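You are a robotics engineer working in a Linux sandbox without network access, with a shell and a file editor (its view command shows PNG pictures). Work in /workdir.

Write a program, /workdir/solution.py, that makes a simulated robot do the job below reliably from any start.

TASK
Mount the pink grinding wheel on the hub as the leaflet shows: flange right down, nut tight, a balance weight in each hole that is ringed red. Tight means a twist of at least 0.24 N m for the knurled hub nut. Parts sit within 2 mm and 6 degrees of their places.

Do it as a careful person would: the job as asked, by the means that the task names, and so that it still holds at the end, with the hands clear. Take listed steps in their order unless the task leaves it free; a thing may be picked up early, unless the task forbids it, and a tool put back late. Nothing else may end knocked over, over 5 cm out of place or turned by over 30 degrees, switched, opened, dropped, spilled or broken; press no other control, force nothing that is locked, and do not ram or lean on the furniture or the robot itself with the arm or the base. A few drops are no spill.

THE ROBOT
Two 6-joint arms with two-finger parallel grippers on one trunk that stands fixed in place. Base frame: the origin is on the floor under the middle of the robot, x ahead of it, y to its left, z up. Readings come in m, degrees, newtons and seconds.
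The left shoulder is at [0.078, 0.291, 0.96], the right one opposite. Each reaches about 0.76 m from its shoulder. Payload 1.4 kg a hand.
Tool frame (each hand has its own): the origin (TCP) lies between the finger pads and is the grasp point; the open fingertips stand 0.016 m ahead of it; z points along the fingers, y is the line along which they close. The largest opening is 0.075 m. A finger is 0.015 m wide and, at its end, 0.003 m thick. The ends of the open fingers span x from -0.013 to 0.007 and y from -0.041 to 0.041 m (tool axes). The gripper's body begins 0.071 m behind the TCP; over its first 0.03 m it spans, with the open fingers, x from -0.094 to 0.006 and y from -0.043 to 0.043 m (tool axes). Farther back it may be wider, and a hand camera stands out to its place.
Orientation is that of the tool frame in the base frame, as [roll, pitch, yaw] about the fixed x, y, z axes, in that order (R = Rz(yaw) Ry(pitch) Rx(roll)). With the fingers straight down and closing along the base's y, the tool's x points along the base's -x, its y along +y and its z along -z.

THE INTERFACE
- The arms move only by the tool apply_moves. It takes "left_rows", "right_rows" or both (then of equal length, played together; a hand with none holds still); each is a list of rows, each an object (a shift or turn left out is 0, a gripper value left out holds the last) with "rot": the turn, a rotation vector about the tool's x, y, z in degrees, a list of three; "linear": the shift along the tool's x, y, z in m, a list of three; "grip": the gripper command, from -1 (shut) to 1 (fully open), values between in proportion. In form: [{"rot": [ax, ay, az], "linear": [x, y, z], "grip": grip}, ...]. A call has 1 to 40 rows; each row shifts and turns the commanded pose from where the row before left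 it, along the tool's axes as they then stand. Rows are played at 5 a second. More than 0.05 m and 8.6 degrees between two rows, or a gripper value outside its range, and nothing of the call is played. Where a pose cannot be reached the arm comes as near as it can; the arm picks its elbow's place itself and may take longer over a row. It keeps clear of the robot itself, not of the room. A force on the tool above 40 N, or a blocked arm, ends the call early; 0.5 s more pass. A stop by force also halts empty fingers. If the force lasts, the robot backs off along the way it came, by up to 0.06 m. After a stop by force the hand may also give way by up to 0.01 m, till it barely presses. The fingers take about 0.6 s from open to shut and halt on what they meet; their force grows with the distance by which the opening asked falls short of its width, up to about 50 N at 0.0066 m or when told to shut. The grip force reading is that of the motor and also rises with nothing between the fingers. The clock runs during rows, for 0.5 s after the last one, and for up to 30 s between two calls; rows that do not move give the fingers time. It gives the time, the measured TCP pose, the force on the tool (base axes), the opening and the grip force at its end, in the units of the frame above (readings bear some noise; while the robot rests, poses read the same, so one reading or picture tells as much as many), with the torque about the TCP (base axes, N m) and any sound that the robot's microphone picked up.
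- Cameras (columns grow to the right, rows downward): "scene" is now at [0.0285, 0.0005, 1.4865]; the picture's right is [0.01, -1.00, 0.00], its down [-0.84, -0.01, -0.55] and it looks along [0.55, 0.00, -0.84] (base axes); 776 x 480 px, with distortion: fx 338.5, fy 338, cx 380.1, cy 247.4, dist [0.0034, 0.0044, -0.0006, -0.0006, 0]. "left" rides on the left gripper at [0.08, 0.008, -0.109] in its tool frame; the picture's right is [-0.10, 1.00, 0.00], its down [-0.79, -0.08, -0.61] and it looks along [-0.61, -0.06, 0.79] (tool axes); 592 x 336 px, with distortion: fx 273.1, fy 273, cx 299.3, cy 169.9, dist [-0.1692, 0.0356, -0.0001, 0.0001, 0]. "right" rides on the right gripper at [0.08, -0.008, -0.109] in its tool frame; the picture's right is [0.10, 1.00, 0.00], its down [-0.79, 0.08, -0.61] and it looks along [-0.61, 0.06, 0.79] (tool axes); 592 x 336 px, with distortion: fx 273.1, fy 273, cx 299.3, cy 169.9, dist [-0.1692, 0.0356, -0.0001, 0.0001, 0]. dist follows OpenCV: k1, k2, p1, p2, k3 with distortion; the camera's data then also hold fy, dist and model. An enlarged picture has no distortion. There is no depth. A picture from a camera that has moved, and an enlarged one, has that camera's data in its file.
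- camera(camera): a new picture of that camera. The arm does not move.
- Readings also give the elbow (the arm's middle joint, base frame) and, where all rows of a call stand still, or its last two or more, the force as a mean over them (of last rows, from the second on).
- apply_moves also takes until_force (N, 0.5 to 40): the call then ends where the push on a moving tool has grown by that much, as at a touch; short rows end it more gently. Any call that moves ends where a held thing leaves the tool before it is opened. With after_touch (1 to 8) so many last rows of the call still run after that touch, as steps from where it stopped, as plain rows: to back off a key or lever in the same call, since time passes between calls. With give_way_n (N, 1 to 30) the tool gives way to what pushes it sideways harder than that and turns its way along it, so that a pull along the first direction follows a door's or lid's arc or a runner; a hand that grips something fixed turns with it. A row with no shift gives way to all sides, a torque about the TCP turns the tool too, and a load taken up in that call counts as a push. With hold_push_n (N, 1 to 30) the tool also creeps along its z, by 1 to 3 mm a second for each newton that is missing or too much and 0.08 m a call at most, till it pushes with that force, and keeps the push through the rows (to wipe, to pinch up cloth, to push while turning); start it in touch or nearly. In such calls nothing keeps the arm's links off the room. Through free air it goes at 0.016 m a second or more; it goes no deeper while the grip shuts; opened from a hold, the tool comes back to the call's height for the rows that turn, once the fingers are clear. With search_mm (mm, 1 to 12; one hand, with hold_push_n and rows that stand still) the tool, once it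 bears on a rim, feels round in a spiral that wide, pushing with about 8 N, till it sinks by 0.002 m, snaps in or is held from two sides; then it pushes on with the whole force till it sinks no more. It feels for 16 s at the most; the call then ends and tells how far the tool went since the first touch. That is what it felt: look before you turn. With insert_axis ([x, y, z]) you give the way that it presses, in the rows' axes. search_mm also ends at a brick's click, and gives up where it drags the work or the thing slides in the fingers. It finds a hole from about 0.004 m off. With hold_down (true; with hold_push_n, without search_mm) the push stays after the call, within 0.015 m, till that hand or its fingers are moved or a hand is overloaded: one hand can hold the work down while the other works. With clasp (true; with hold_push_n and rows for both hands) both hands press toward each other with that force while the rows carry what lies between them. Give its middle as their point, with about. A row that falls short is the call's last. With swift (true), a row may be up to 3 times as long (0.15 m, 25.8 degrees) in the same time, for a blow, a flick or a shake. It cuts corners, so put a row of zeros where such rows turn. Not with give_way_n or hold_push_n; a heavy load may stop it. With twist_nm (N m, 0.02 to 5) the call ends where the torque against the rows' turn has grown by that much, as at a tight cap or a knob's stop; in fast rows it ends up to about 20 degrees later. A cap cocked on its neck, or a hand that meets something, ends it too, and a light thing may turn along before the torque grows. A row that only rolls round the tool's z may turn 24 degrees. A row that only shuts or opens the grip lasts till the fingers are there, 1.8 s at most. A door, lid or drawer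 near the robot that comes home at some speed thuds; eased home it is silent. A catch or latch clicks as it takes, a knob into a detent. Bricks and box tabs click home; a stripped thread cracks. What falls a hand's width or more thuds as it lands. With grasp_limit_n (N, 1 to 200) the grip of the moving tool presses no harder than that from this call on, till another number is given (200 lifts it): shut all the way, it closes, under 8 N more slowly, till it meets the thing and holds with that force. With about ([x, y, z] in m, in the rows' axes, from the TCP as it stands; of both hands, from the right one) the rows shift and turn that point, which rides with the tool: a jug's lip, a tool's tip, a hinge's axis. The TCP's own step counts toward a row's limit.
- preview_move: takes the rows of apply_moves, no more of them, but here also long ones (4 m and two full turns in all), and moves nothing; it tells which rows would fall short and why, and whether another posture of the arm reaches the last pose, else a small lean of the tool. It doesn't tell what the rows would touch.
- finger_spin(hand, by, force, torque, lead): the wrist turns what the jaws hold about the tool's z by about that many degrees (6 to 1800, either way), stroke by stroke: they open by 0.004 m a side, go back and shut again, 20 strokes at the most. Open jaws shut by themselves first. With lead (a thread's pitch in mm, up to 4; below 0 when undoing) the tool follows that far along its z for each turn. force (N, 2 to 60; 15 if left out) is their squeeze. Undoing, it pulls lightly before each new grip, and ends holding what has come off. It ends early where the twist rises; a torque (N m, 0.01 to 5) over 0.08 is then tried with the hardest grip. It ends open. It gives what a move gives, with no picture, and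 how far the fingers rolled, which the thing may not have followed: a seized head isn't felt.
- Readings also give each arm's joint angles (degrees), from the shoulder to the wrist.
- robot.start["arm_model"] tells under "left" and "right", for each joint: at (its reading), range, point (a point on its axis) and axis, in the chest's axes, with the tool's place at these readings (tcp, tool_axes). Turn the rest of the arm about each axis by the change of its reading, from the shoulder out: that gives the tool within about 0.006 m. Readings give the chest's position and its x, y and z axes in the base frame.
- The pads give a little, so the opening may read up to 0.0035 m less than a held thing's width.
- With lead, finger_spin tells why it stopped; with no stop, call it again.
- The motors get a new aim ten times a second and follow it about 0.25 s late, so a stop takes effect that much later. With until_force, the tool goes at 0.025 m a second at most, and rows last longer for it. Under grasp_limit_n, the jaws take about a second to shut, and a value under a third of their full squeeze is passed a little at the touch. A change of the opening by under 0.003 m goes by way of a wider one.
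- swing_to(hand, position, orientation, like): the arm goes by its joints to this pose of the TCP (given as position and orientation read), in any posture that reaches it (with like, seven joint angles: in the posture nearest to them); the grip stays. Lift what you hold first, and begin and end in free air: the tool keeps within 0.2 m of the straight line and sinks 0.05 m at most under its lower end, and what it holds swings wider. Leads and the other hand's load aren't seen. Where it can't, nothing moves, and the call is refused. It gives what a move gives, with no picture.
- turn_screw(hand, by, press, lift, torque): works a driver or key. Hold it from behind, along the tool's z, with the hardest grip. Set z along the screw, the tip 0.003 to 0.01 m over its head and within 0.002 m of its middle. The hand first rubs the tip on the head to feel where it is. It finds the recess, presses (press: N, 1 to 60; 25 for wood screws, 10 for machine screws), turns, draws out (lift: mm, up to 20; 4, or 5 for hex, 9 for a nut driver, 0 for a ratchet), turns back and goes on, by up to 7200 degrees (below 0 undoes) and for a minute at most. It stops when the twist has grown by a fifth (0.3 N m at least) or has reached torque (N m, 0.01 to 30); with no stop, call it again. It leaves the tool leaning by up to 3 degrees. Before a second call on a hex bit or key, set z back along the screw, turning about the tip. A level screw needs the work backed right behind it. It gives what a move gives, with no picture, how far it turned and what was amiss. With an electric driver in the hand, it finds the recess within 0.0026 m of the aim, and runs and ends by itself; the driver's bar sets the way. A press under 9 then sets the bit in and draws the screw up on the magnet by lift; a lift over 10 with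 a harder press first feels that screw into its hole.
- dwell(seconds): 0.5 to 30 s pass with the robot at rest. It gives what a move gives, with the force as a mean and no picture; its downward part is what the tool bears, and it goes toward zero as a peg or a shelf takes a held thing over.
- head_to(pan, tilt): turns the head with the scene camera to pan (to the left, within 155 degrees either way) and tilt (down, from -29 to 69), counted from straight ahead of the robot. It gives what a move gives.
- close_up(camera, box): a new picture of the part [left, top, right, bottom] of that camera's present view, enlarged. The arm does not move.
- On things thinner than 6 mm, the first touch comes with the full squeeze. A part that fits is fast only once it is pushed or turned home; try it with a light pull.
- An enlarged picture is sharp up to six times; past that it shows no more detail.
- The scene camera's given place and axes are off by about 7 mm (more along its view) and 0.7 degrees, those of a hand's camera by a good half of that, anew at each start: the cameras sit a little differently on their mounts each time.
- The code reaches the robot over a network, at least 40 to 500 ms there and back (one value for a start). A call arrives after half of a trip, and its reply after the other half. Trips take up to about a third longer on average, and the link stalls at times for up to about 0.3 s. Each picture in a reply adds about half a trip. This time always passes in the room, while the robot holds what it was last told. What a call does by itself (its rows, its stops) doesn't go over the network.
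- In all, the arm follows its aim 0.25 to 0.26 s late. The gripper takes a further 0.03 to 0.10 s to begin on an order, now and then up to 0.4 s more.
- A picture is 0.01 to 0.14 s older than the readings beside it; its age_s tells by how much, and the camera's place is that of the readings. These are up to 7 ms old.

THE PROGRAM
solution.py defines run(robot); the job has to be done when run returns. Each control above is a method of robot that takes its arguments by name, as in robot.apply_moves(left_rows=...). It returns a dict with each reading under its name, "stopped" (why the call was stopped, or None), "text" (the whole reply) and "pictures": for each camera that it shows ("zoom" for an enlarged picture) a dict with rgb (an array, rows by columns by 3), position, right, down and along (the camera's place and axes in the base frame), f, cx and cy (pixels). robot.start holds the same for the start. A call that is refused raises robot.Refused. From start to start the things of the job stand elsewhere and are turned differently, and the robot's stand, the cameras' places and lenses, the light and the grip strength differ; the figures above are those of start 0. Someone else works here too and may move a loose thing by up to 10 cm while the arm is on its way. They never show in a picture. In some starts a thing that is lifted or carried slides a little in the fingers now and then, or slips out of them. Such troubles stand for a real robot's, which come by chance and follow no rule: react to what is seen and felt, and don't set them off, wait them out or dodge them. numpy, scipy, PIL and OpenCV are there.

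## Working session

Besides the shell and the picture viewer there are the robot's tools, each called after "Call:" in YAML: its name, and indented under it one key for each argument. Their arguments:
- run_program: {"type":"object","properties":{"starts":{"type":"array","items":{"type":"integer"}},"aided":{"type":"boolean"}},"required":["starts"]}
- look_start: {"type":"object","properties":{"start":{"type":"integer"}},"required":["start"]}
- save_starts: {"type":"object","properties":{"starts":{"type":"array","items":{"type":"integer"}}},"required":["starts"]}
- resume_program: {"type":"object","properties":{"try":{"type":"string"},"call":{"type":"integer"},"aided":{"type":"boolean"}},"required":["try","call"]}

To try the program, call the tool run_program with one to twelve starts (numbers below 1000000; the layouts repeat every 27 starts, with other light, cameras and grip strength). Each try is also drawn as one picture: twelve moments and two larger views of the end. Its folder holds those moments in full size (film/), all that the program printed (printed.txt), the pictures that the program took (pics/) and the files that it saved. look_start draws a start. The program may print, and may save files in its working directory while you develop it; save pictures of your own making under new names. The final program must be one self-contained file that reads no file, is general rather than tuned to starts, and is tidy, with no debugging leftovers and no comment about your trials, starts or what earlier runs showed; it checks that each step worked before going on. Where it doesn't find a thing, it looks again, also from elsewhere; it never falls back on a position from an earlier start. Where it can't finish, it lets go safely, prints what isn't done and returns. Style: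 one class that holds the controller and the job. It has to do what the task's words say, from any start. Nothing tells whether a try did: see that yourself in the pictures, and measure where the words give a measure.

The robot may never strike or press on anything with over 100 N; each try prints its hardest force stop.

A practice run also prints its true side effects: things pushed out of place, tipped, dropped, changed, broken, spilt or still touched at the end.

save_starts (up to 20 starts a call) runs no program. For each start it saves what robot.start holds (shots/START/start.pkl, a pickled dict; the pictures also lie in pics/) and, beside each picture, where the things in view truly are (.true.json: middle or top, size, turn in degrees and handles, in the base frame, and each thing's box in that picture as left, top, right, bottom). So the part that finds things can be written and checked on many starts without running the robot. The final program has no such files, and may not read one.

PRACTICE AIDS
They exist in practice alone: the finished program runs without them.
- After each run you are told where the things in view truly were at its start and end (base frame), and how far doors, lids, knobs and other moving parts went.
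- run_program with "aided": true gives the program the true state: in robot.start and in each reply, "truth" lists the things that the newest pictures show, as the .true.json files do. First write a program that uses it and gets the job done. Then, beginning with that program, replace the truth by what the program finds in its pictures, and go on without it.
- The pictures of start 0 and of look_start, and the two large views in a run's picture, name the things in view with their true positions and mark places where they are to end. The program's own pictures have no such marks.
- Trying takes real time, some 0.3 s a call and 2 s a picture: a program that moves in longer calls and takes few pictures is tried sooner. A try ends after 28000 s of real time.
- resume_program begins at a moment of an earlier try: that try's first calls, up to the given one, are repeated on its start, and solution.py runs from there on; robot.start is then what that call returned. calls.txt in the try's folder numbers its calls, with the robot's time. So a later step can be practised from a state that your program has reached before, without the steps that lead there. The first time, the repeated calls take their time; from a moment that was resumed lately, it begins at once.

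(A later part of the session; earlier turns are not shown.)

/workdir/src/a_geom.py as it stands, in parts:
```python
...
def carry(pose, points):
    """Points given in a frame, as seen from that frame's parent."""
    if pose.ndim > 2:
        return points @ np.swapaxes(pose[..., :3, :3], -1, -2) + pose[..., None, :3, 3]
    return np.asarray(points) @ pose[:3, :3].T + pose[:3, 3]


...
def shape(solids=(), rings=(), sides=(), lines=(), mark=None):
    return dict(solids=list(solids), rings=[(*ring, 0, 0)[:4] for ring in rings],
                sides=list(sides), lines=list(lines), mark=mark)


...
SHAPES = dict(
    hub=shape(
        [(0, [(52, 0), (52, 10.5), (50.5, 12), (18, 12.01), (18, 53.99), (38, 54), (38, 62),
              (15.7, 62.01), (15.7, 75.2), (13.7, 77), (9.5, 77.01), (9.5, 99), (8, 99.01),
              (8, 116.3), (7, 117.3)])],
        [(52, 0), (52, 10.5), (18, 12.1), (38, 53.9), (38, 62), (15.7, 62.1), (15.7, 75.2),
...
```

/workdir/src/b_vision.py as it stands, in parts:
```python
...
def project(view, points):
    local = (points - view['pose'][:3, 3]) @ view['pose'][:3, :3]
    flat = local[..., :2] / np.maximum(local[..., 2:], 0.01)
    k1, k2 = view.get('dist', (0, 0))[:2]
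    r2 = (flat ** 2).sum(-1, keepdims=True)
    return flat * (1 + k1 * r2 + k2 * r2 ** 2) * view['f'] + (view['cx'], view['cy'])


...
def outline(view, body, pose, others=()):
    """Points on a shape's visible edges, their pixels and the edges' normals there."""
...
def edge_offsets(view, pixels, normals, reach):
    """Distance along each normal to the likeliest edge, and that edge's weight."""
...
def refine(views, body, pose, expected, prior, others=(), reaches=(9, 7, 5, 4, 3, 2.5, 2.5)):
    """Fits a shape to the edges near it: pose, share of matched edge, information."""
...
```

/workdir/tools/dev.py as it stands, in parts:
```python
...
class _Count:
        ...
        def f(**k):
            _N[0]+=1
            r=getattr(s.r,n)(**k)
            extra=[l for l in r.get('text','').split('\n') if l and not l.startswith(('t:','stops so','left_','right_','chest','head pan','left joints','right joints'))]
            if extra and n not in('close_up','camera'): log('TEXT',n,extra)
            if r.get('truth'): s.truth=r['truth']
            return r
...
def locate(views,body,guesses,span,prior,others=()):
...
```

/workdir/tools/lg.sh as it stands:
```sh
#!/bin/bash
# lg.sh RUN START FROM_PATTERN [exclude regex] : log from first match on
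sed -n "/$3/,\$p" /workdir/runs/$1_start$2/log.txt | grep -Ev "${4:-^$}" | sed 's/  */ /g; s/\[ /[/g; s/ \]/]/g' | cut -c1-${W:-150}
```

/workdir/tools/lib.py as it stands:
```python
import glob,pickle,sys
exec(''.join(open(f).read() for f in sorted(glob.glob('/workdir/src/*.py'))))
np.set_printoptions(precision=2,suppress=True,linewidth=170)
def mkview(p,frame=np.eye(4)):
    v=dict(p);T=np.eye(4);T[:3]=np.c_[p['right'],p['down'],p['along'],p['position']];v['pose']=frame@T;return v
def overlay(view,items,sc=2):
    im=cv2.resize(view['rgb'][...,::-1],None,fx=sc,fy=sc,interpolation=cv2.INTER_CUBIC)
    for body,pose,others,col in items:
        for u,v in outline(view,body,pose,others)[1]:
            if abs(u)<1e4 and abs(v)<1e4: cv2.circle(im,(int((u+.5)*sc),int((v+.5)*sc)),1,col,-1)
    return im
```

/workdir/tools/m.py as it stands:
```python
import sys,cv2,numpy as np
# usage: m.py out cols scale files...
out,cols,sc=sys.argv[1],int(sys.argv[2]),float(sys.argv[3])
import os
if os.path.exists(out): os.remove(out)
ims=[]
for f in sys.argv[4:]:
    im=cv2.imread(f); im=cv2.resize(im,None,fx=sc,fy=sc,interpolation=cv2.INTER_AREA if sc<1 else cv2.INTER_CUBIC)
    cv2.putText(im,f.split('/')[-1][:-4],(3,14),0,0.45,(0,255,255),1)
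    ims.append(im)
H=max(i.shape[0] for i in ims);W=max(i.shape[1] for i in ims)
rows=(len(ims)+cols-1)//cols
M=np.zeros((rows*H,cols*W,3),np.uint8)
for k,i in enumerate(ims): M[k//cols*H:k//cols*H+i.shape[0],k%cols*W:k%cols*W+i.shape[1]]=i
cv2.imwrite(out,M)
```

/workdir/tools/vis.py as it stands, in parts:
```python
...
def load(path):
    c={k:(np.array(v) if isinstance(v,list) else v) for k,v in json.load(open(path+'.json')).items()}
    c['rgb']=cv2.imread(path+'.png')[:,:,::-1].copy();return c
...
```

```bash
cd /workdir && W=150 tools/lg.sh 032 4 'fit flange'; python3 tools/m.py /tmp/a.png 3 0.75 $(ls runs/032_start4/fit*.jpg | tail -9)
```

```text
[397 t612.9] fit flange q 0.67 d [0.2 0.3 0.1 -0.1 0.5 0.6] at [498.7 54.6 821.4] tilt 0.5
[398 t612.9] REDS [-0.02 -0.03 -0.02 0.56 0.02 0. 0.46 -0.01]
[398 t612.9] PLAN 1.9950933467875516 left 25.0 0.9349464911752231
[398 t612.9] PICK ['left', 'first weight']
[399 t617.4] grip (0.075,) 0.0751 0.0
[400 t624.7] follow l 2 [-56. 58. 57. 39. 5. 9.] err [-0.08 -0.25 0.88 -0.52 0.03 0.41] bias [0.4 -0. -0.1 -0.1 -0.2 -0.2] lag [0.6 1.6 1.3 1.2 1.1 0.
[401 t624.7] fit weight q 0.86 d [-7.4 -3.4 4.4 -1.4 0.5 -0.] at [369. -181. 747.] tilt 2.0
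[402 t626.6] grip (0.028,) 0.0275 0.0
[403 t628.6] follow l 1 [-56. 58. 59. 36. 5. 8.] err [0.11 -0.54 0.48 0.06 0.02 0.2] bias [0.4 0.1 -0.3 -0.1 -0.2 -0.2] lag [0.6 1.8 1. 1.2 1.1 0.7]
[404 t628.6] fit weight q 0.87 d [-0.8 0. 0.4 -1.5 0.6 -0.] at [375.6 -177.6 742.9] tilt 2.1
[404 t628.6] settle 1 calls, left [-1.1 -1.6 -2.1 -0. 0.1 0.1]
[405 t631.2] follow l 1 [-57. 65. 52. 35. 5. 8.] err [-0. -0.4 0.36 -0.67 0.02 -0.03] bias [0.4 0.2 -0.4 0. -0.2 -0.2] lag [0.6 2. 1.2 0.9 1.1 0.7]
[406 t631.2] fit weight q 0.79 d [-1.1 -0.4 -0.4 -1.2 0.7 -0.] at [375.4 -178. 742.1] tilt 1.7
[407 t633.1] tap [0. 0.4 0. 0.18 0.35 0.] got [0.15 0.16 0.14 -0.07 0.2 0.03]
[408 t633.1] fit weight q 0.78 d [1.3 0.8 0.5 -1.2 0.6 -0.] at [377.8 -176.8 743.] tilt 1.7
[409 t635.0] tap [0. 0. 0. 0.27 0.15 0.] got [0.06 -0. 0.07 0.06 0.18 -0.]
[410 t635.0] fit weight q 0.78 d [0. 0. -0.5 -1.2 0.7 -0.] at [376.4 -177.6 742.1] tilt 1.8
[410 t635.0] settle 5 calls, left [-0.7 0.1 -1.5 0.5 -0.1 -0.]
[411 t636.6] grip (0,) 0.0106 51.3
[412 t639.3] follow l 2 [-57. 63. 45. 45. 5. 8.] err [0.01 0.86 -0.7 0.15 0.05 0.03] bias [0.4 -0.2 -0.1 -0. -0.2 -0.2] lag [0.6 2.4 1. 0.9 1.1 0.7]
[412 t639.3] CHECKPOINT heldf
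[412 t639.3] PLACE ['left']
[413 t644.7] follow l 2 [-24. 40. 64. 58. 20. 45.] err [0.37 1.08 -1.19 0.68 -0.12 -0.1] bias [0.2 -0.8 0.6 -0.4 -0.1 -0.2] lag [0.5 2. 0.6 0.7 1.2 0.
[414 t647.0] follow l 1 [-24. 41. 72. 49. 20. 45.] err [0.07 0.19 -0.49 0.62 0.12 -0.06] bias [0.2 -0.8 0.9 -0.8 -0.1 -0.2] lag [0.5 2. 0.8 0.9 1.2 0.
[415 t647.0] fit x q 0.79 d [5.2 0.7 -3.4 -0.4 -0. 0.4] at [503.9 54.6 739.9] tilt 0.7
[416 t647.0] fit weight q 0.81 d [0.4 -0. 0.3 -0.7 -0.1 0.] at [492.5 83.2 855.] tilt 0.8
[416 t647.0] SIGHT from seat [-5.3 -1.6 30.9] axis [-0.1 0.8] yaw 173.0
[417 t647.0] fit x q 0.80 d [0.5 -0.7 -0.5 -0.1 -0.2 0.9] at [499.2 53.1 742.8] tilt 0.6
[418 t647.0] fit weight q 0.76 d [0.1 -0.2 -0.1 0. -0.2 0.] at [492.6 83.1 855.] tilt 0.7
[418 t647.0] SIGHT from seat [-5.2 -1.7 30.9] axis [-0.2 0.7] yaw 172.9
[419 t650.9] follow l 1 [-24. 43. 72. 47. 19. 45.] err [-0.1 -0.27 0.09 -0.15 0.21 0.04] bias [0.2 -0.7 0.9 -0.7 -0.2 -0.2] lag [0.5 2.1 0.8 0.9 1.3 0
[420 t650.9] fit x q 0.75 d [-0.2 -1. -0.6 -0.1 -0.1 0.6] at [498.5 52.8 742.7] tilt 0.5
[421 t650.9] fit weight q 0.79 d [-0. -0.2 -0.1 -0.1 0.2 -0.] at [498.9 83.1 836.7] tilt 0.3
[421 t650.9] SIGHT from seat [1.1 -1.7 12.6] axis [-0.3 0.1] yaw 173.1
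[422 t653.1] tap [0. 0.26 0. 0. -0.31 0.] got [0.15 0.2 0.18 -0.13 -0.51 -0.1]
[423 t653.1] fit x q 0.77 d [1.4 0.9 -0.2 -0.1 -0.2 1.1] at [500.1 54.8 743.1] tilt 0.6
[424 t653.1] fit weight q 0.79 d [0.2 -0. -0. 0.1 -0.4 -0.] at [498.9 84.5 833.8] tilt 0.7
[424 t653.1] SIGHT from seat [1.2 -0.2 9.6] axis [-0.5 -0.5] yaw 173.2
[425 t655.4] tap [0. 0. 0. 0.06 0.07 0.] got [-0.13 0.12 -0.16 0.25 0.26 0.11]
[426 t655.4] fit x q 0.75 d [-0.7 -2.2 -0.7 -0.2 0. 0.5] at [498. 51.6 742.6] tilt 0.6
[427 t655.4] fit weight q 0.77 d [-0. 0.1 0. 0. 0. 0.] at [498.3 84.5 833.8] tilt 0.6
[427 t655.4] SIGHT from seat [0.5 -0.3 9.7] axis [-0.4 -0.4] yaw 173.2
[427 t655.4] settle 11 calls, left [0.5 -0.1 0.8 -0.8 0.2 -0.7]
[428 t659.1] dip 0.012 got [0.06 0.57 0.17 -0.15 -0.01 -0.05] lead [0.07 2.96 -0.01 -0.11 -0.25 -0.05]
[429 t659.1] fit x q 0.76 d [-0. 0.2 -2.1 -0.1 -0. 0.9] at [498.7 54. 741.2] tilt 0.4
[430 t659.1] fit weight q 0.81 d [-0.1 -0.1 0. -0.1 0.4 0.] at [497.1 84.8 830.1] tilt 0.6
[430 t659.1] SIGHT from seat [-0.7 -0. 6.] axis [0.4 -0.5] yaw 173.2
[431 t666.6] work_in got [0.41 -0.52 1.19 -1.63 1.21 0.22] lead [-0.14 0.16 0.79 -0.59 -0.46 0.64]
[432 t666.6] fit x q 0.75 d [1.4 -0.6 1.2 -0.1 -0.3 0.8] at [500.1 53.2 744.5] tilt 0.7
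[433 t666.6] fit weight q 0.80 d [0. -0. -0. -0. -0.1 0.] at [498.3 83.2 828.6] tilt 1.0
[433 t666.6] SIGHT from seat [0.5 -1.6 4.5] axis [-0.1 1.] yaw 173.0
[434 t674.1] work_in got [-0.1 -0.01 0.22 -0.18 0.16 0.07] lead [-0.01 0.52 0.77 -0.96 -0.67 0.57]
[435 t674.1] fit x q 0.76 d [-0.5 -1.8 -0.7 -0.1 -0.1 0.7] at [498.2 52.1 742.6] tilt 0.5
[436 t674.1] fit weight q 0.80 d [0. 0. 0. 0. 0. -0.] at [498.2 83.3 828.1] tilt 1.1
[436 t674.1] SIGHT from seat [0.5 -1.5 4.] axis [0. 1.1] yaw 172.9
[437 t681.5] work_in got [0.27 -0.04 0.29 -0.31 0.23 0.04] lead [-0.47 0.47 0.7 -0.85 -0.98 0.47]
[438 t681.5] fit x q 0.76 d [1.3 0.7 -0.5 -0.1 -0.2 1.] at [500. 54.5 742.8] tilt 0.6
[439 t681.5] fit weight q 0.82 d [-0. -0.1 -0. -0.1 -0. 0.] at [498.1 83.3 827.4] tilt 1.4
[439 t681.5] SIGHT from seat [0.3 -1.5 3.3] axis [0.1 1.4] yaw 172.9
[440 t681.5] TRUTH balance weight [0.369, -0.039, 0.746] yaw 100.0 tilt 90
[440 t681.5] TRUTH balance weight [0.502, 0.081, 0.836] yaw -172.0 tilt 1
[443 t686.0] grip (0.019,) 0.0184 0.0
[444 t688.5] follow l 1 [-22. 40. 73. 51. 21. 47.] err [-0.08 0.36 -0.22 0.31 0.45 0.11] bias [0. -0.2 0.1 -0.1 -0.2 -0.] lag [0.5 2.2 0.7 0.7 1.1 0.7
[445 t688.5] TRUTH balance weight [0.369, -0.039, 0.746] yaw 100.0 tilt 90
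[445 t688.5] TRUTH balance weight [0.502, 0.081, 0.832] yaw -175.0 tilt 0
[446 t693.9] follow l 1 [50. -6. 84. 80. 0. 0.] err [0. -0.92 -0.59 -0.29 0.28 0.27] bias [0. 0.1 0.3 -0. -0.3 -0.2] lag [0.5 1.7 1. 0.9 1.2 0.8]
[447 t693.9] fit weight q 0.71 d [-1.3 -0.7 -0.2 -2.6 3.6 -0.] at [496.5 84.1 823.9] tilt 4.5
[447 t693.9] SEATED first weight False
```

View /tmp/a.png

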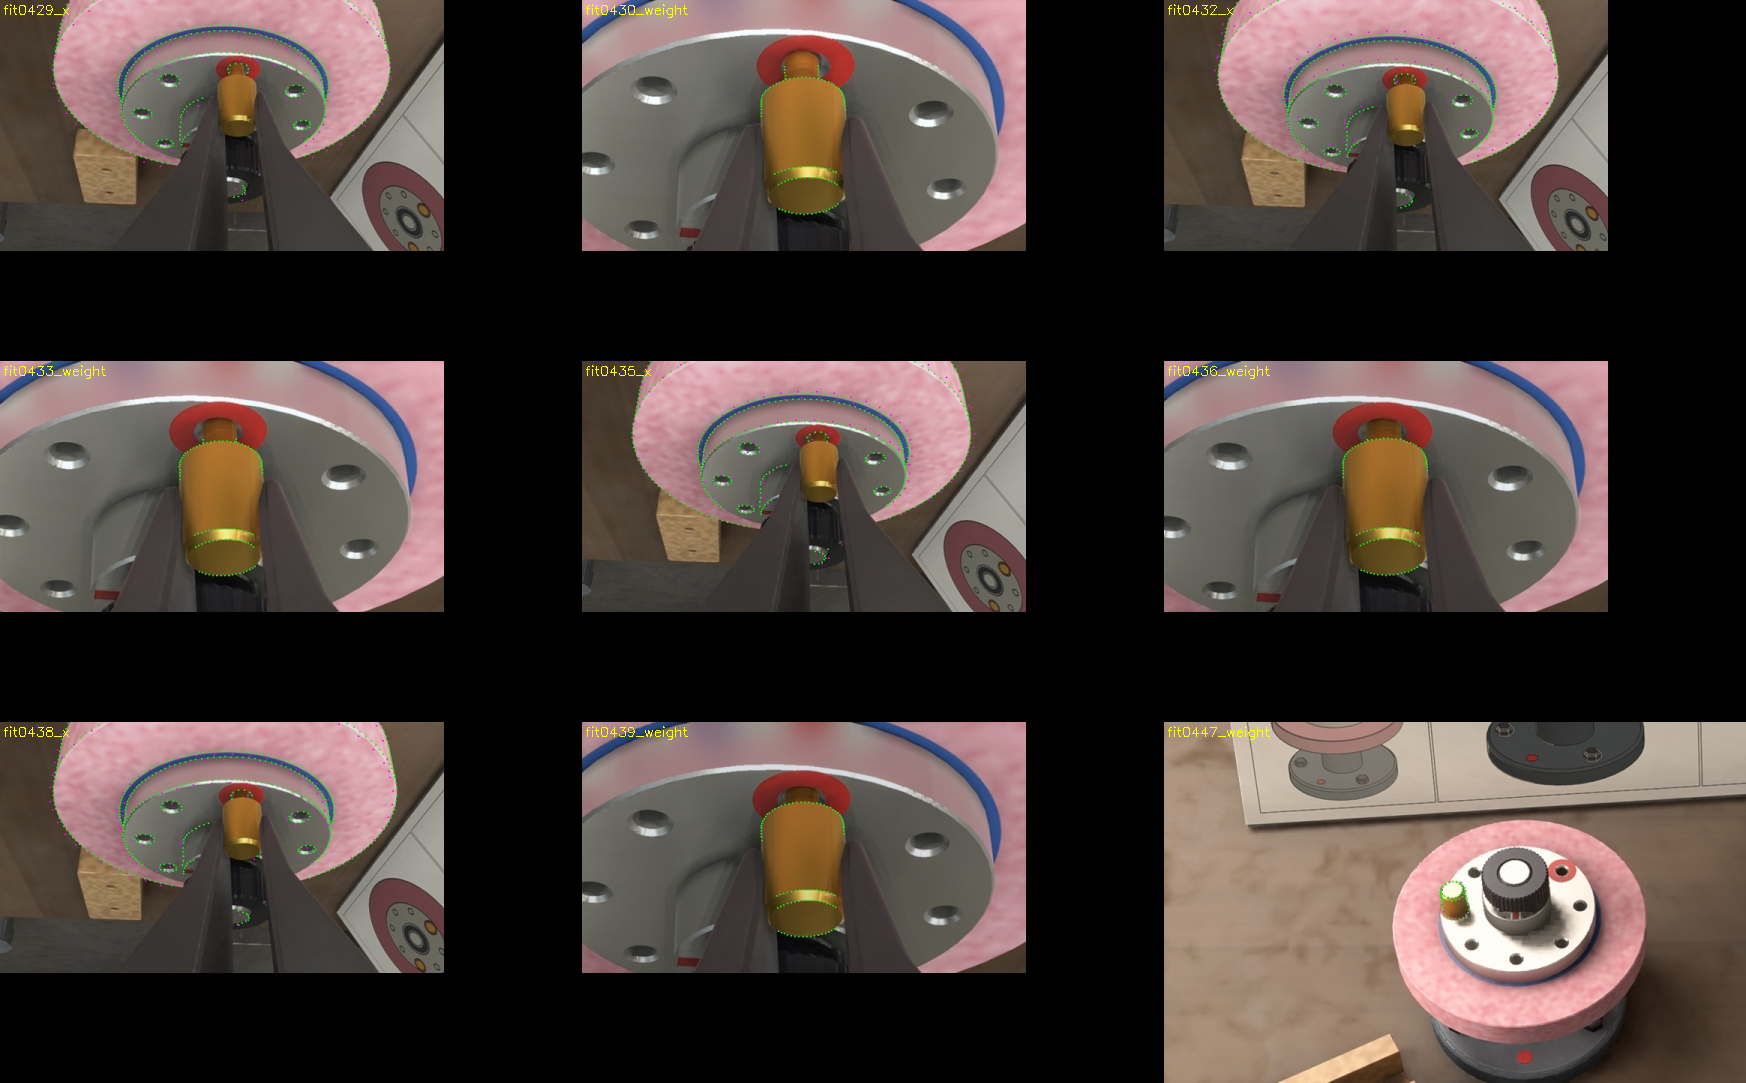

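```bash
cd /workdir && mkdir -p data/fits/032 && cp runs/032_start4/fit*.pkl data/fits/032/ && cp runs/032_start4/cp_heldf.pkl data/cp/s4_heldw.pkl && cat > /tmp/t.py <<'EOF'
exec(open('/workdir/tools/lib.py').read())
ims=[]
for n in ('0410','0416','0427','0430'):
    views,body,guesses,span,prior,others=pickle.load(open(f'/workdir/data/fits/032/fit{n}_weight.pkl','rb'))
    v=views[0];p,q,I=locate(views,body,guesses,span,prior,others)
    im=overlay(v,[(body,p,others,(0,255,0))],3)
    mk=cv2.resize(v['fingers'],None,fx=3,fy=3,interpolation=cv2.INTER_NEAREST)
    cs,_=cv2.findContours(mk,cv2.RETR_LIST,cv2.CHAIN_APPROX_NONE);cv2.drawContours(im,cs,-1,(255,255,0),1)
    u=int(project(v,p[:3,3])[0]*3);ims.append(im[:,u-240:u+240])
    print(n,q,v['f'],norm(p[:3,3]-v['pose'][:3,3]))
cv2.imwrite('/tmp/a.png',np.hstack(ims))
EOF
python3 /tmp/t.py
```

```text
0410 0.7763821 1319.8 0.15663667408141793
0416 0.80571765 875.1 0.15637293852427298
0427 0.76781285 1402.7 0.15672855818601528
0430 0.8104746 1402.7 0.15674112953855815
```

View /tmp/a.png

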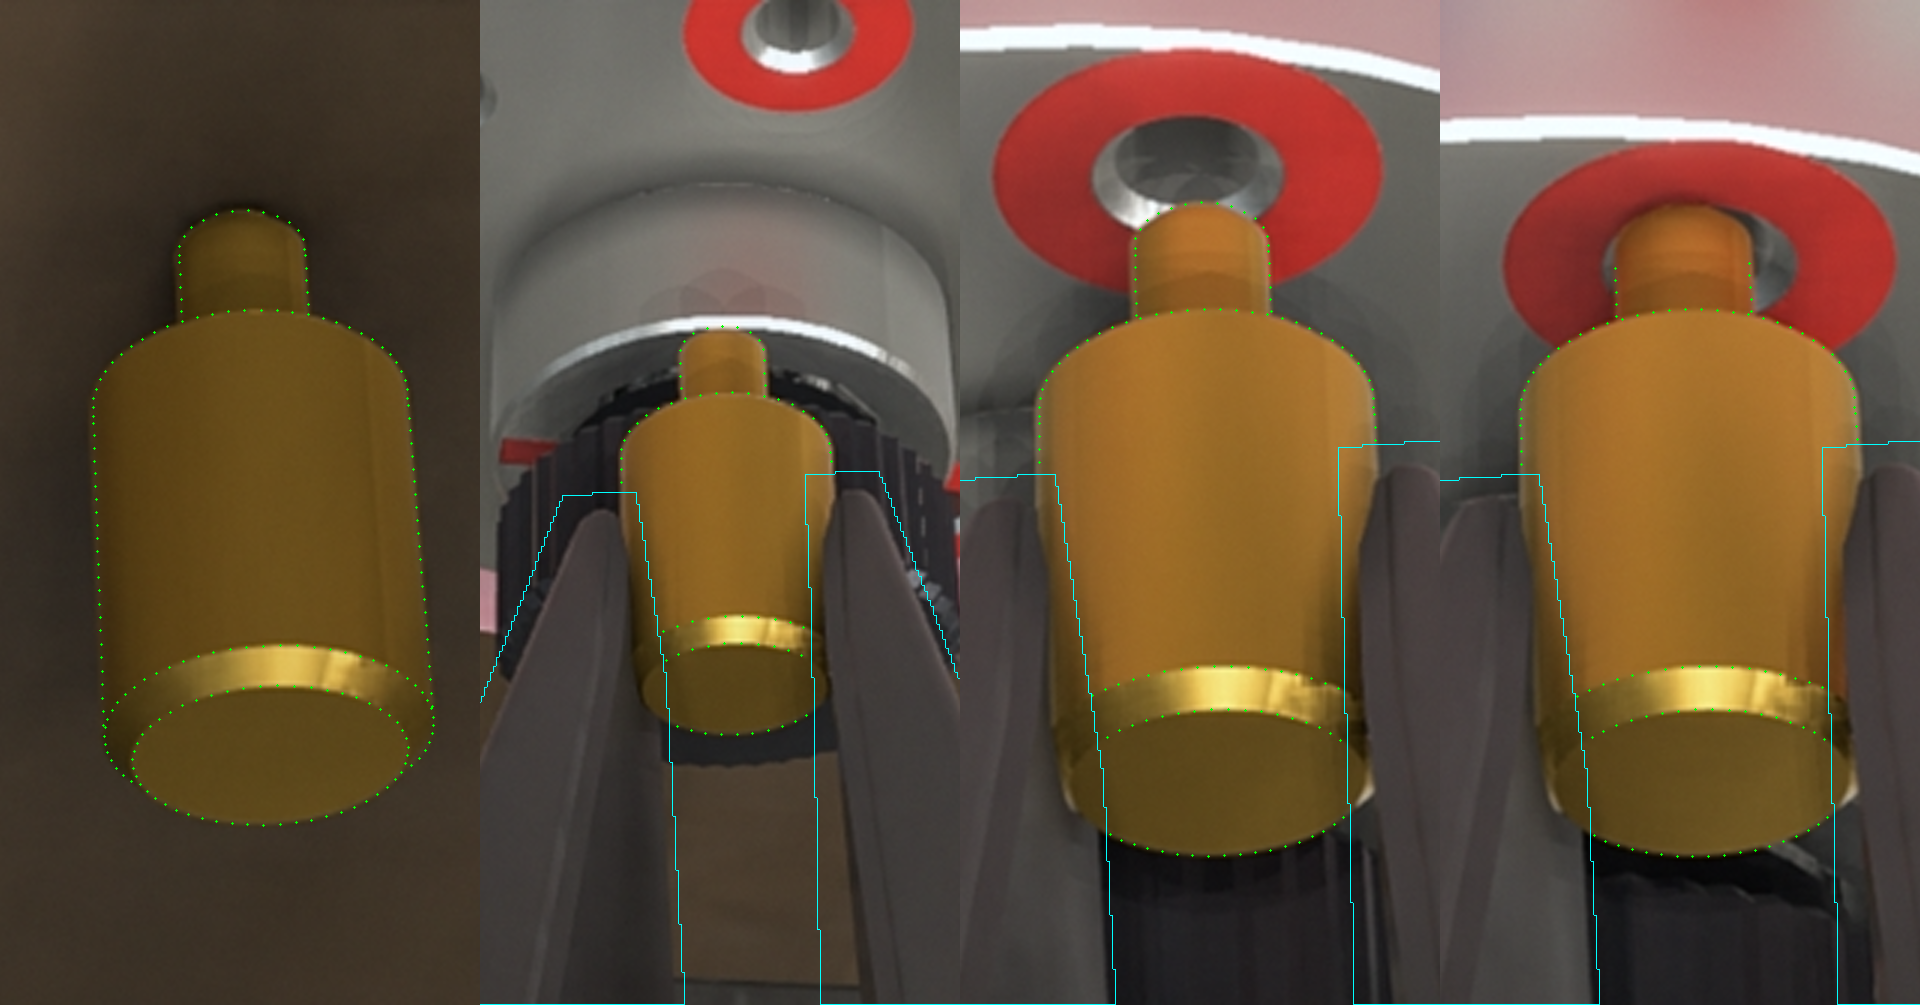

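```bash
cd /workdir && cat > /tmp/t.py <<'EOF'
exec(open('/workdir/tools/lib.py').read())
D=[pickle.load(open(f,'rb')) for f in sorted(glob.glob('/workdir/data/fits/032/fit04[0-3]*_weight.pkl'))]
def mk(x):
    rp,rp0,zp,zb,zt,rt,h=x
    return shape(SHAPES['weight']['solids'],[(rp0,zp),(6,zb),(6,zt),(rt,h)],[(rp,.5,7),(6,7.5,22)])
x=np.array([2.45,2.45,.1,7.45,21.95,5,23.])
P=[locate(*d)[0] for d in D]
def res(b,d,p):
    out=[]
    for k,part in enumerate([shape(b['solids'],[r]) for r in b['rings']]+[shape(b['solids'],[],[s]) for s in b['sides']]):
        pts,px,nr=outline(d[0][0],part,p,d[5]) 
        if not len(pts): out.append('   -  ');continue
        o,w=edge_offsets(d[0][0],px,nr,3)
        c=project(d[0][0],carry(p,np.c_[0*pts[:,:2],carry(inv(p),pts)[:,2]]))
        o=o*np.sign(((px-c)*nr).sum(1))
        out.append('%5.2f(%d)'%(np.median(o[w>.3])/d[0][0]['f']*norm(p[:3,3]-d[0][0]['pose'][:3,3])*1000 if (w>.3).any() else np.nan,(w>.3).sum()))
    return ' '.join(out)
for d,p in zip(D,P): print(res(SHAPES['weight'],d,p),'dist %.1f'%(norm(p[:3,3]-d[0][0]['pose'][:3,3])*1000))
for x in ([2.5,2.5,.4,7.45,21.95,5,23.],[2.5,2.5,.4,7.55,21.95,5,23.],[2.5,2.5,.5,7.6,21.9,5,23.]):
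    print(x);b=mk(x)
    for d,p in zip(D,P):
        p2=refine(d[0],b,p,p,d[4],d[5])[0]
        print(res(b,d,p2),'ddist %.1f'%((norm(p2[:3,3]-d[0][0]['pose'][:3,3])-norm(p[:3,3]-d[0][0]['pose'][:3,3]))*1000),(p2[:3,3]-p[:3,3])*1000)
EOF
python3 /tmp/t.py
```

```text
-0.05(7) -0.02(17)  0.01(27) -0.02(26)  0.07(4)  0.09(26) dist 198.6
-0.00(14) -0.01(32)  0.00(46) -0.02(47)  0.09(8)  0.05(46) dist 189.9
-0.02(14) -0.01(33)  0.01(38) -0.01(49)  0.09(10)  0.04(48) dist 156.9
-0.01(14) -0.01(33)  0.01(40) -0.01(49)  0.09(10)  0.03(48) dist 156.1
-0.01(14) -0.01(33)  0.01(40)  0.00(49)  0.10(10)  0.04(48) dist 156.6
-0.01(9)  0.01(22) -0.00(10) -0.01(19)  0.13(6)  0.14(3) dist 156.4
-0.00(15)  0.02(34)  0.01(16) -0.00(32)  0.13(12)  0.13(7) dist 156.6
 0.00(15)  0.00(34)  0.00(16) -0.01(33)  0.12(12)  0.09(7) dist 156.7
-0.05(15)  0.01(35)  0.00(17) -0.01(32) -0.00(12)  0.17(7) dist 156.8
-0.03(15)  0.00(35)  0.00(17) -0.01(33)  0.01(12)  0.17(7) dist 156.7
   -   -0.00(35)  0.00(17) -0.01(33)  0.06(10)  0.10(7) dist 156.7
   -    0.00(34)  0.01(16) -0.00(32)  0.11(4)  0.11(7) dist 156.8
   -    0.00(35)  0.00(17) -0.00(33)  0.10(2)  0.10(7) dist 156.8
   -    0.00(34)  0.00(16) -0.01(33)    -    0.08(7) dist 156.8
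[2.5, 2.5, 0.4, 7.45, 21.95, 5, 23.0]
 0.02(8) -0.05(17)  0.00(27) -0.02(26)  0.06(2)  0.08(26) ddist -0.2 [-0.08  0.18  0.08]
 0.00(14) -0.08(32)  0.00(46) -0.01(48)  0.02(6)  0.05(46) ddist -0.2 [-0.11  0.25  0.05]
 0.01(15) -0.08(33)  0.01(38) -0.01(49)  0.04(8)  0.05(48) ddist -0.4 [-0.17  0.37  0.16]
 0.03(15) -0.07(33)  0.01(40) -0.01(51)  0.05(10)  0.04(48) ddist -0.4 [-0.17  0.33  0.14]
 0.03(15) -0.06(33)  0.00(39)  0.00(51)  0.05(8)  0.05(48) ddist -0.3 [-0.16  0.29  0.13]
 0.03(9) -0.01(22)  0.01(10) -0.01(19)  0.10(6)  0.15(4) ddist -0.1 [-0.01  0.14  0.05]
 0.05(15) -0.01(34)  0.01(16) -0.00(32)  0.08(10)  0.11(7) ddist -0.2 [-0.08  0.19  0.08]
 0.07(15) -0.02(34)  0.01(16) -0.00(33)  0.06(10)  0.10(7) ddist -0.2 [-0.01  0.15  0.06]
 0.05(16) -0.02(35)  0.01(17) -0.00(32)  0.07(10)  0.12(7) ddist -0.2 [-0.1   0.17  0.08]
 0.07(16) -0.01(35)  0.01(17) -0.00(33)  0.06(10)  0.10(7) ddist -0.2 [-0.13  0.12  0.06]
   -   -0.00(35)  0.00(17) -0.00(33)  0.01(10)  0.11(7) ddist 0.0 [ 0.02 -0.01 -0.01]
   -    0.00(34)  0.01(16) -0.00(32)  0.02(4)  0.12(7) ddist 0.0 [ 0.03 -0.   -0.01]
   -    0.00(35)  0.00(17) -0.00(33)  0.05(2)  0.11(7) ddist 0.0 [ 0.01  0.   -0.  ]
   -   -0.00(34)  0.00(16) -0.00(33)    -    0.08(7) ddist -0.0 [-0.01  0.01  0.01]
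[2.5, 2.5, 0.4, 7.55, 21.95, 5, 23.0]
 0.01(8) -0.02(17)  0.00(27) -0.02(26)  0.07(2)  0.07(26) ddist -0.5 [-0.17  0.45  0.29]
-0.00(14) -0.03(32)  0.00(46) -0.01(48)  0.02(6)  0.04(46) ddist -0.3 [-0.13  0.3   0.09]
-0.00(15) -0.02(33)  0.00(38) -0.01(49)  0.04(8)  0.04(48) ddist -0.5 [-0.2   0.47  0.22]
 0.00(15) -0.02(33)  0.00(40) -0.01(50)  0.04(10)  0.04(48) ddist -0.6 [-0.24  0.53  0.25]
 0.01(15) -0.02(33)  0.00(39) -0.00(51)  0.05(10)  0.04(48) ddist -0.6 [-0.24  0.52  0.25]
 0.03(9)  0.01(22)  0.00(10) -0.01(19)  0.08(6)  0.11(4) ddist -0.6 [-0.11  0.57  0.28]
 0.02(15) -0.00(34)  0.00(16) -0.00(32)  0.06(10)  0.09(7) ddist -0.7 [-0.16  0.59  0.29]
 0.03(15) -0.00(34)  0.01(16) -0.00(33)  0.05(10)  0.07(7) ddist -0.7 [-0.1   0.59  0.3 ]
-0.00(16)  0.00(35) -0.00(17) -0.01(32)  0.05(10)  0.10(8) ddist -0.7 [-0.21  0.59  0.32]
 0.02(16) -0.00(35) -0.00(17) -0.01(33)  0.05(10)  0.09(8) ddist -0.6 [-0.21  0.54  0.3 ]
-0.00(14) -0.00(35)  0.00(17) -0.00(33)  0.01(10)  0.08(8) ddist -0.6 [-0.08  0.55  0.29]
   -   -0.00(34)  0.00(16) -0.00(32)  0.01(6)  0.08(7) ddist -0.6 [-0.08  0.54  0.26]
   -   -0.00(35) -0.00(16) -0.00(33)  0.03(4)  0.09(8) ddist -0.6 [-0.06  0.55  0.27]
   -    0.00(34)  0.00(16) -0.00(32) -0.01(2)  0.07(7) ddist -0.6 [-0.07  0.54  0.26]
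[2.5, 2.5, 0.5, 7.6, 21.9, 5, 23.0]
 0.01(8) -0.02(17) -0.00(25) -0.02(26)  0.07(2)  0.06(26) ddist -0.8 [-0.24  0.67  0.41]
 0.00(14) -0.03(32) -0.01(42)  0.00(48)  0.02(6)  0.04(46) ddist -0.6 [-0.22  0.55  0.23]
-0.00(15) -0.02(33) -0.01(35) -0.00(49)  0.02(8)  0.04(48) ddist -0.8 [-0.29  0.72  0.31]
-0.00(15) -0.02(33) -0.01(36)  0.01(50)  0.02(10)  0.04(48) ddist -0.8 [-0.31  0.74  0.32]
 0.02(15) -0.01(33) -0.02(35)  0.00(51)  0.04(10)  0.04(48) ddist -0.9 [-0.34  0.78  0.35]
 0.03(9)  0.01(22) -0.02(10) -0.01(19)  0.08(6)  0.10(4) ddist -1.0 [-0.17  0.88  0.41]
 0.02(15) -0.00(34) -0.02(16)  0.00(31)  0.06(10)  0.07(7) ddist -0.9 [-0.21  0.84  0.39]
 0.03(15) -0.00(34) -0.01(16)  0.01(32)  0.05(10)  0.07(7) ddist -1.0 [-0.16  0.87  0.41]
 0.01(16)  0.00(35) -0.02(16)  0.00(32)  0.05(10)  0.07(8) ddist -1.0 [-0.27  0.87  0.45]
 0.02(16)  0.00(35) -0.02(17)  0.00(32)  0.05(10)  0.06(8) ddist -1.0 [-0.29  0.83  0.43]
 0.00(16) -0.00(35) -0.02(16)  0.01(33)  0.01(10)  0.06(8) ddist -0.9 [-0.13  0.84  0.42]
   -    0.00(34) -0.02(16)  0.01(32)  0.01(6)  0.07(7) ddist -0.9 [-0.14  0.82  0.38]
   -    0.00(35) -0.02(16)  0.01(33) -0.02(4)  0.07(8) ddist -0.9 [-0.11  0.82  0.38]
   -    0.00(34) -0.02(16)  0.01(32) -0.02(2)  0.07(7) ddist -0.9 [-0.11  0.81  0.37]
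```

```bash
cd /workdir && python3 tools/m.py /tmp/a.png 2 1 runs/024_start4/fit00{19,28,29,31}_hub.jpg; grep -h "fit hub" runs/0{12,15,16,17,18,19}_*/log.txt | awk '$1<"[35"' | cut -c1-120 | sed 's/  */ /g' | awk 'length($1)==3' | head -60
```

```text
[18 t16.2] fit hub q 0.82 d [19.8 1.3 18. 1.3 -4.1 -1. ] at [519.6 43.7 748.7] tilt 4.1
[19 t16.2] fit hub q 0.85 d [-0.2 0.2 0.7 0. -0.2 0. ] at [519.4 43.8 749.4] tilt 4.4
[21 t19.4] fit hub q 0.83 d [-1.6 -4. 1. -0.8 -0. 0.2] at [498.2 38.3 731.6] tilt 0.9
[22 t19.4] fit hub q 0.83 d [ 0.2 0.8 0.4 -0.1 0.1 0. ] at [498.3 39.1 732.1] tilt 1.0
[30 t29.2] fit hub q 0.78 d [-2.5 -1.9 -0.2 -0.5 -0. -0.1] at [497.3 40.5 730.5] tilt 0.6
[23 t17.4] fit hub q 0.84 d [-6. 7.8 21.6 1.8 -0. -1.1] at [456.2 149.1 739.3] tilt 1.5
[24 t17.4] fit hub q 0.80 d [-0.3 0.4 0.2 0. -0.2 -0.1] at [455.9 149.5 739.6] tilt 1.6
[26 t20.6] fit hub q 0.85 d [ 5. 0.3 0. -0.2 -0.7 0.9] at [467.2 141.6 717.7] tilt 0.9
[27 t20.6] fit hub q 0.85 d [ 2.9 2.2 0.6 -0. -0.2 0.8] at [470.1 143.8 718.3] tilt 1.1
[18 t15.8] fit hub q 0.81 d [19.1 2.5 17.5 1.4 -4. -1.1] at [518.9 44.8 748.3] tilt 4.0
[19 t15.8] fit hub q 0.84 d [-0.9 -0.2 0.2 0. -0. -0.1] at [518. 44.6 748.5] tilt 4.1
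[21 t18.8] fit hub q 0.83 d [-0.3 -3.8 0.6 -0.8 -0.1 0.3] at [499.5 38.5 731.3] tilt 1.0
[22 t18.8] fit hub q 0.82 d [-0.5 1.1 0.2 0.1 0. 0.2] at [499. 39.6 731.5] tilt 0.8
[27 t29.0] fit hub q 0.77 d [ 6.2 19.7 11.3 1. -1.3 -0.1] at [505.9 62. 742.1] tilt 1.5
[28 t29.0] fit hub q 0.75 d [-0.5 -0.1 0.9 0.5 -0.1 0.5] at [505.4 62. 743. ] tilt 1.9
[30 t31.9] fit hub q 0.78 d [ 3.3 -0.7 6.7 0.1 -0.5 -0.6] at [503. 41.7 737.4] tilt 0.3
[31 t31.9] fit hub q 0.72 d [-6.4 -1.8 -4.1 -0.8 0.6 1. ] at [496.6 39.8 733.3] tilt 0.9
[15 t20.2] fit hub q 0.83 d [ 5.7 19.4 -5.8 0.8 -0.3 2.6] at [507. 53.1 737.5] tilt 0.5
[16 t20.2] fit hub q 0.80 d [-0.2 0.3 0.9 0.1 -0.4 0.1] at [506.7 53.4 738.4] tilt 0.8
[18 t24.7] fit hub q 0.85 d [-0.2 -4. 3. -0.6 0.1 0.6] at [501.1 29.7 746.3] tilt 1.1
[19 t24.7] fit hub q 0.82 d [ 0.2 0.2 0.5 -0. 0.1 0.2] at [501.3 29.9 746.8] tilt 1.1
[24 t35.9] fit hub q 0.82 d [-13.2 4.8 -26.7 -1.7 5.8 1.4] at [488.1 38.6 716.6] tilt 6.1
[25 t35.9] fit hub q 0.69 d [ 0.4 0.6 0.4 0.6 -0.4 -0. ] at [488.5 39.1 717. ] tilt 5.5
[27 t40.3] fit hub q 0.83 d [ 8.5 3.9 12.1 0.4 -0.7 1.6] at [509.8 37.7 755.4] tilt 0.7
[28 t40.3] fit hub q 0.75 d [-0.4 1.3 1.9 0.3 -0.8 0.4] at [509.4 38.9 757.4] tilt 1.5
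[18 t15.8] fit hub q 0.81 d [19.1 2.8 17.2 1.4 -3.8 -1.1] at [518.9 45.1 748. ] tilt 3.9
[19 t15.8] fit hub q 0.84 d [-0.7 0. 0.5 0. -0.2 -0.1] at [518.2 45.1 748.5] tilt 4.1
[21 t18.8] fit hub q 0.84 d [-0.3 -4.1 1.4 -0.8 -0.1 0.5] at [499.5 38.2 732.1] tilt 0.9
[22 t18.8] fit hub q 0.81 d [0.5 1.1 0. 0.1 0.1 0.1] at [500. 39.3 732.2] tilt 0.8
[27 t28.9] fit hub q 0.75 d [ 6.5 19.9 11.9 1.1 -1.4 -0.2] at [506.3 62.2 742.7] tilt 1.6
[28 t28.9] fit hub q 0.73 d [-0.6 0. 0.6 0.5 -0.1 0.6] at [505.6 62.2 743.3] tilt 2.0
[30 t31.8] fit hub q 0.80 d [ 3.2 -0.7 6.4 0. -0.6 -0.5] at [503. 41.6 737.2] tilt 0.5
[31 t31.8] fit hub q 0.72 d [-3.2 -0.3 -1.5 -0.4 0.4 0.5] at [499.8 41.3 735.7] tilt 0.5
[15 t20.2] fit hub q 0.81 d [ 7.8 16.6 -3.3 0.4 -0.6 2.6] at [509.1 50.4 740. ] tilt 0.7
[16 t20.2] fit hub q 0.78 d [-0.2 0.4 0.4 0.1 -0.2 0.2] at [508.9 50.8 740.5] tilt 0.9
[18 t24.6] fit hub q 0.87 d [-2.9 0.8 -0.7 -0.1 0.7 1.6] at [498.4 34.6 742.7] tilt 0.8
[19 t24.6] fit hub q 0.81 d [-0.6 0.7 0.2 -0. 0.2 0.1] at [497.9 35.3 742.8] tilt 0.9
[24 t35.8] fit hub q 0.81 d [-14.8 4.5 -27.4 -1.8 5.8 0.9] at [486.5 38.3 715.9] tilt 6.2
[25 t35.8] fit hub q 0.71 d [ 0. 0.4 0.4 0.5 -0.1 0.5] at [486.5 38.7 716.3] tilt 5.9
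[27 t40.2] fit hub q 0.83 d [ 8.5 6.1 12.1 0.8 -1. 2. ] at [509.8 39.9 755.5] tilt 1.1
[28 t40.2] fit hub q 0.75 d [-0.3 1.7 1.7 0.3 -0.7 0.5] at [509.5 41.6 757.1] tilt 1.8
[18 t15.8] fit hub q 0.80 d [19.5 2.9 17.4 1.4 -4. -1. ] at [519.3 45.3 748.1] tilt 4.0
[19 t15.8] fit hub q 0.85 d [-0.5 -0.1 0.4 0. -0.1 -0.1] at [518.7 45.2 748.5] tilt 4.1
[21 t18.8] fit hub q 0.84 d [-1.1 -4.2 0.9 -0.7 -0.1 0.4] at [498.7 38.1 731.6] tilt 0.9
[22 t18.8] fit hub q 0.81 d [-1. 1.2 -0.4 0.1 0.2 0. ] at [497.7 39.4 731.1] tilt 0.8
[24 t21.1] fit hub q 0.83 d [-0.9 -2.2 -1. 0.1 -0.5 -0.1] at [498.9 40.1 729.7] tilt 0.3
[25 t21.1] fit hub q 0.82 d [-3.3 1.9 -3.3 0.2 0.4 -0. ] at [496.6 44.2 727.3] tilt 0.6
[27 t22.7] fit hub q 0.84 d [ 4. -0.9 3.5 -0.3 -0.4 0.1] at [503.8 41.4 734.1] tilt 0.5
[29 t24.2] fit hub q 0.84 d [ 4.3 -0.1 3. -0.3 -0.4 0.3] at [504.1 42.2 733.7] tilt 0.5
[31 t25.7] fit hub q 0.85 d [ 4.4 -0.1 3.5 -0.3 -0.4 0.2] at [504.3 42.2 734.2] tilt 0.5
[33 t27.1] fit hub q 0.84 d [ 4.4 -0.2 3.5 -0.3 -0.3 0.2] at [504.3 42.2 734.2] tilt 0.5
[15 t20.1] fit hub q 0.82 d [ 5.5 19.2 -5.6 0.7 -0.3 2.5] at [506.8 53. 737.9] tilt 0.5
[16 t20.1] fit hub q 0.78 d [-0.3 0.3 0.7 0.1 -0.2 0.3] at [506.5 53.3 738.6] tilt 0.7
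[18 t24.5] fit hub q 0.82 d [-0.1 -1.3 1.6 -0.3 0.2 1.6] at [501.2 32.5 745.1] tilt 0.8
[19 t24.5] fit hub q 0.82 d [-0.5 0.6 0.1 -0. 0.2 0.1] at [500.7 33.2 745.2] tilt 0.8
[21 t27.9] fit hub q 0.85 d [ 0.7 -4.2 0.6 -0. -0.6 -1. ] at [502.1 29.7 744.2] tilt 0.8
[22 t27.9] fit hub q 0.87 d [-0. 0. 0.1 -0. -0.1 -0. ] at [501.3 33.8 743.7] tilt 0.5
[24 t30.7] fit hub q 0.87 d [ 1. 0.7 0.8 -0.1 -0. 0.3] at [502.3 34.5 744.4] tilt 0.6
[26 t32.9] fit hub q 0.84 d [ 1.4 1.6 0.8 -0.1 -0. 0.3] at [502.7 35.4 744.4] tilt 0.6
[28 t35.1] fit hub q 0.86 d [ 1.5 1.3 1. -0.2 -0. 0.4] at [502.8 35.1 744.6] tilt 0.7
```

View /tmp/a.png

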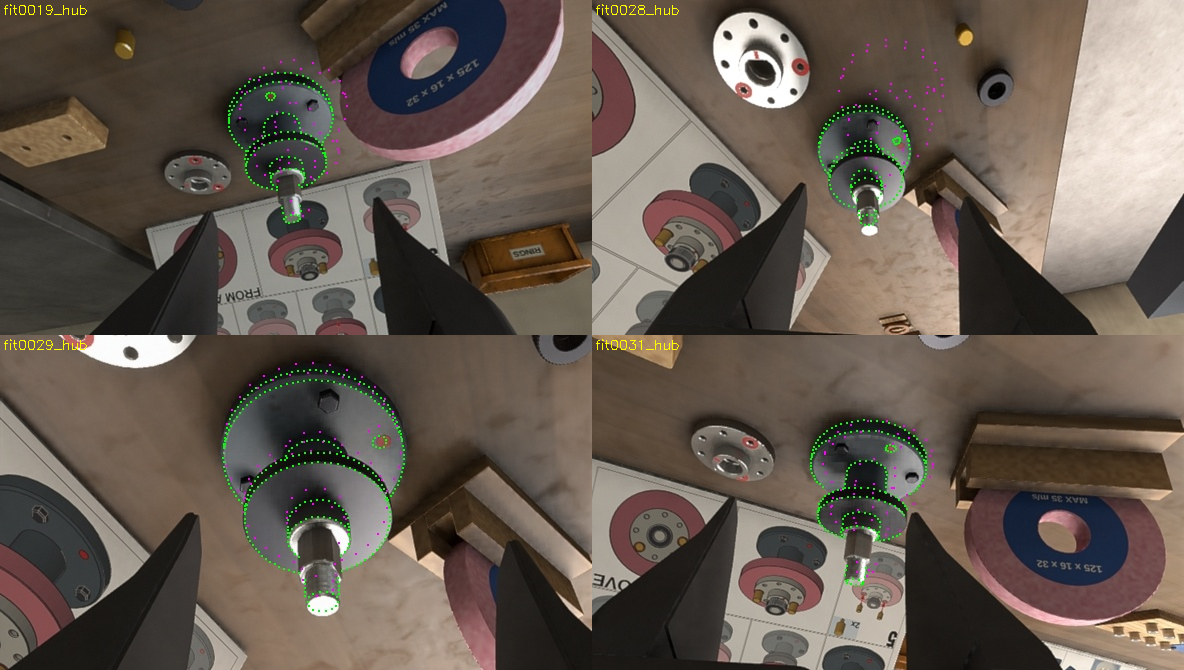

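```bash
cd /workdir && cp runs/029_start4/fit*nut.pkl data/fits/; cat > /tmp/t.py <<'EOF'
exec(open('/workdir/tools/lib.py').read())
D=[pickle.load(open(f,'rb')) for f in sorted(glob.glob('/workdir/data/fits/fit*_nut.pkl'))]
S=[(8.4,[(11,0),(11,3.29),(15,3.3),(15,15.2),(14.3,16)])]
M={'old':SHAPES['nut'],
'a':shape(S,[(15.1,3.5),(15.1,15.2),(14.35,16.05),(8.5,16.05)],[(15.2,3.5,15.2)]),
'b':shape(S,[(15.1,3.5),(15.1,15.2),(8.5,16.05)],[(15.2,3.5,15.2)]),
'c':shape(S,[(15.2,3.3),(15.2,15.2),(14.35,16.05),(8.5,16.05)],[(15.4,3.5,15.2)]),
'd':shape(S,[(15.2,3.3),(15.2,15.2),(14.6,16.05),(8.7,16.05)],[(15.4,3.5,15.2)]),
}
for k,b in M.items():
    R=[locate(d[0],b,*d[2:]) for d in D]
    print(k,np.array([r[1] for r in R]),'x',np.array([r[0][0,3]*1000 for r in R[-7:]]).round(1))
ims=[]
for d in (D[1],D[-1]):
    b=M['c'];p=locate(d[0],b,*d[2:])[0];v=dict(d[0][0]);v['rgb']=np.uint8(255*(v['rgb']/255.)**.5)
    im=overlay(v,[(b,p,d[5],(0,255,0))],3);u=int(project(v,p[:3,3])[0]*3);ims.append(im[:,u-450:u+450])
cv2.imwrite('/tmp/a.png',np.hstack(ims))
EOF
python3 /tmp/t.py
```

```text
old [0.69 0.55 0.59 0.61 0.58 0.6  0.59 0.58 0.59 0.61 0.59] x [497.9 498.4 498.2 498.2 498.6 498.7 498.4]
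a [0.57 0.45 0.43 0.45 0.43 0.45 0.45 0.36 0.39 0.35 0.38] x [494.9 495.4 495.6 496.8 495.3 495.6 495.9]
b [0.5  0.44 0.42 0.39 0.41 0.39 0.38 0.4  0.38 0.4  0.45] x [497.9 498.8 499.  498.8 498.6 498.8 498.6]
c [0.57 0.42 0.43 0.43 0.42 0.46 0.46 0.34 0.39 0.33 0.39] x [495.6 495.9 496.1 497.5 496.1 496.7 496.6]
d [0.5  0.37 0.38 0.38 0.38 0.4  0.4  0.28 0.33 0.33 0.43] x [495.6 496.  496.1 496.7 496.3 496.5 495.6]
```

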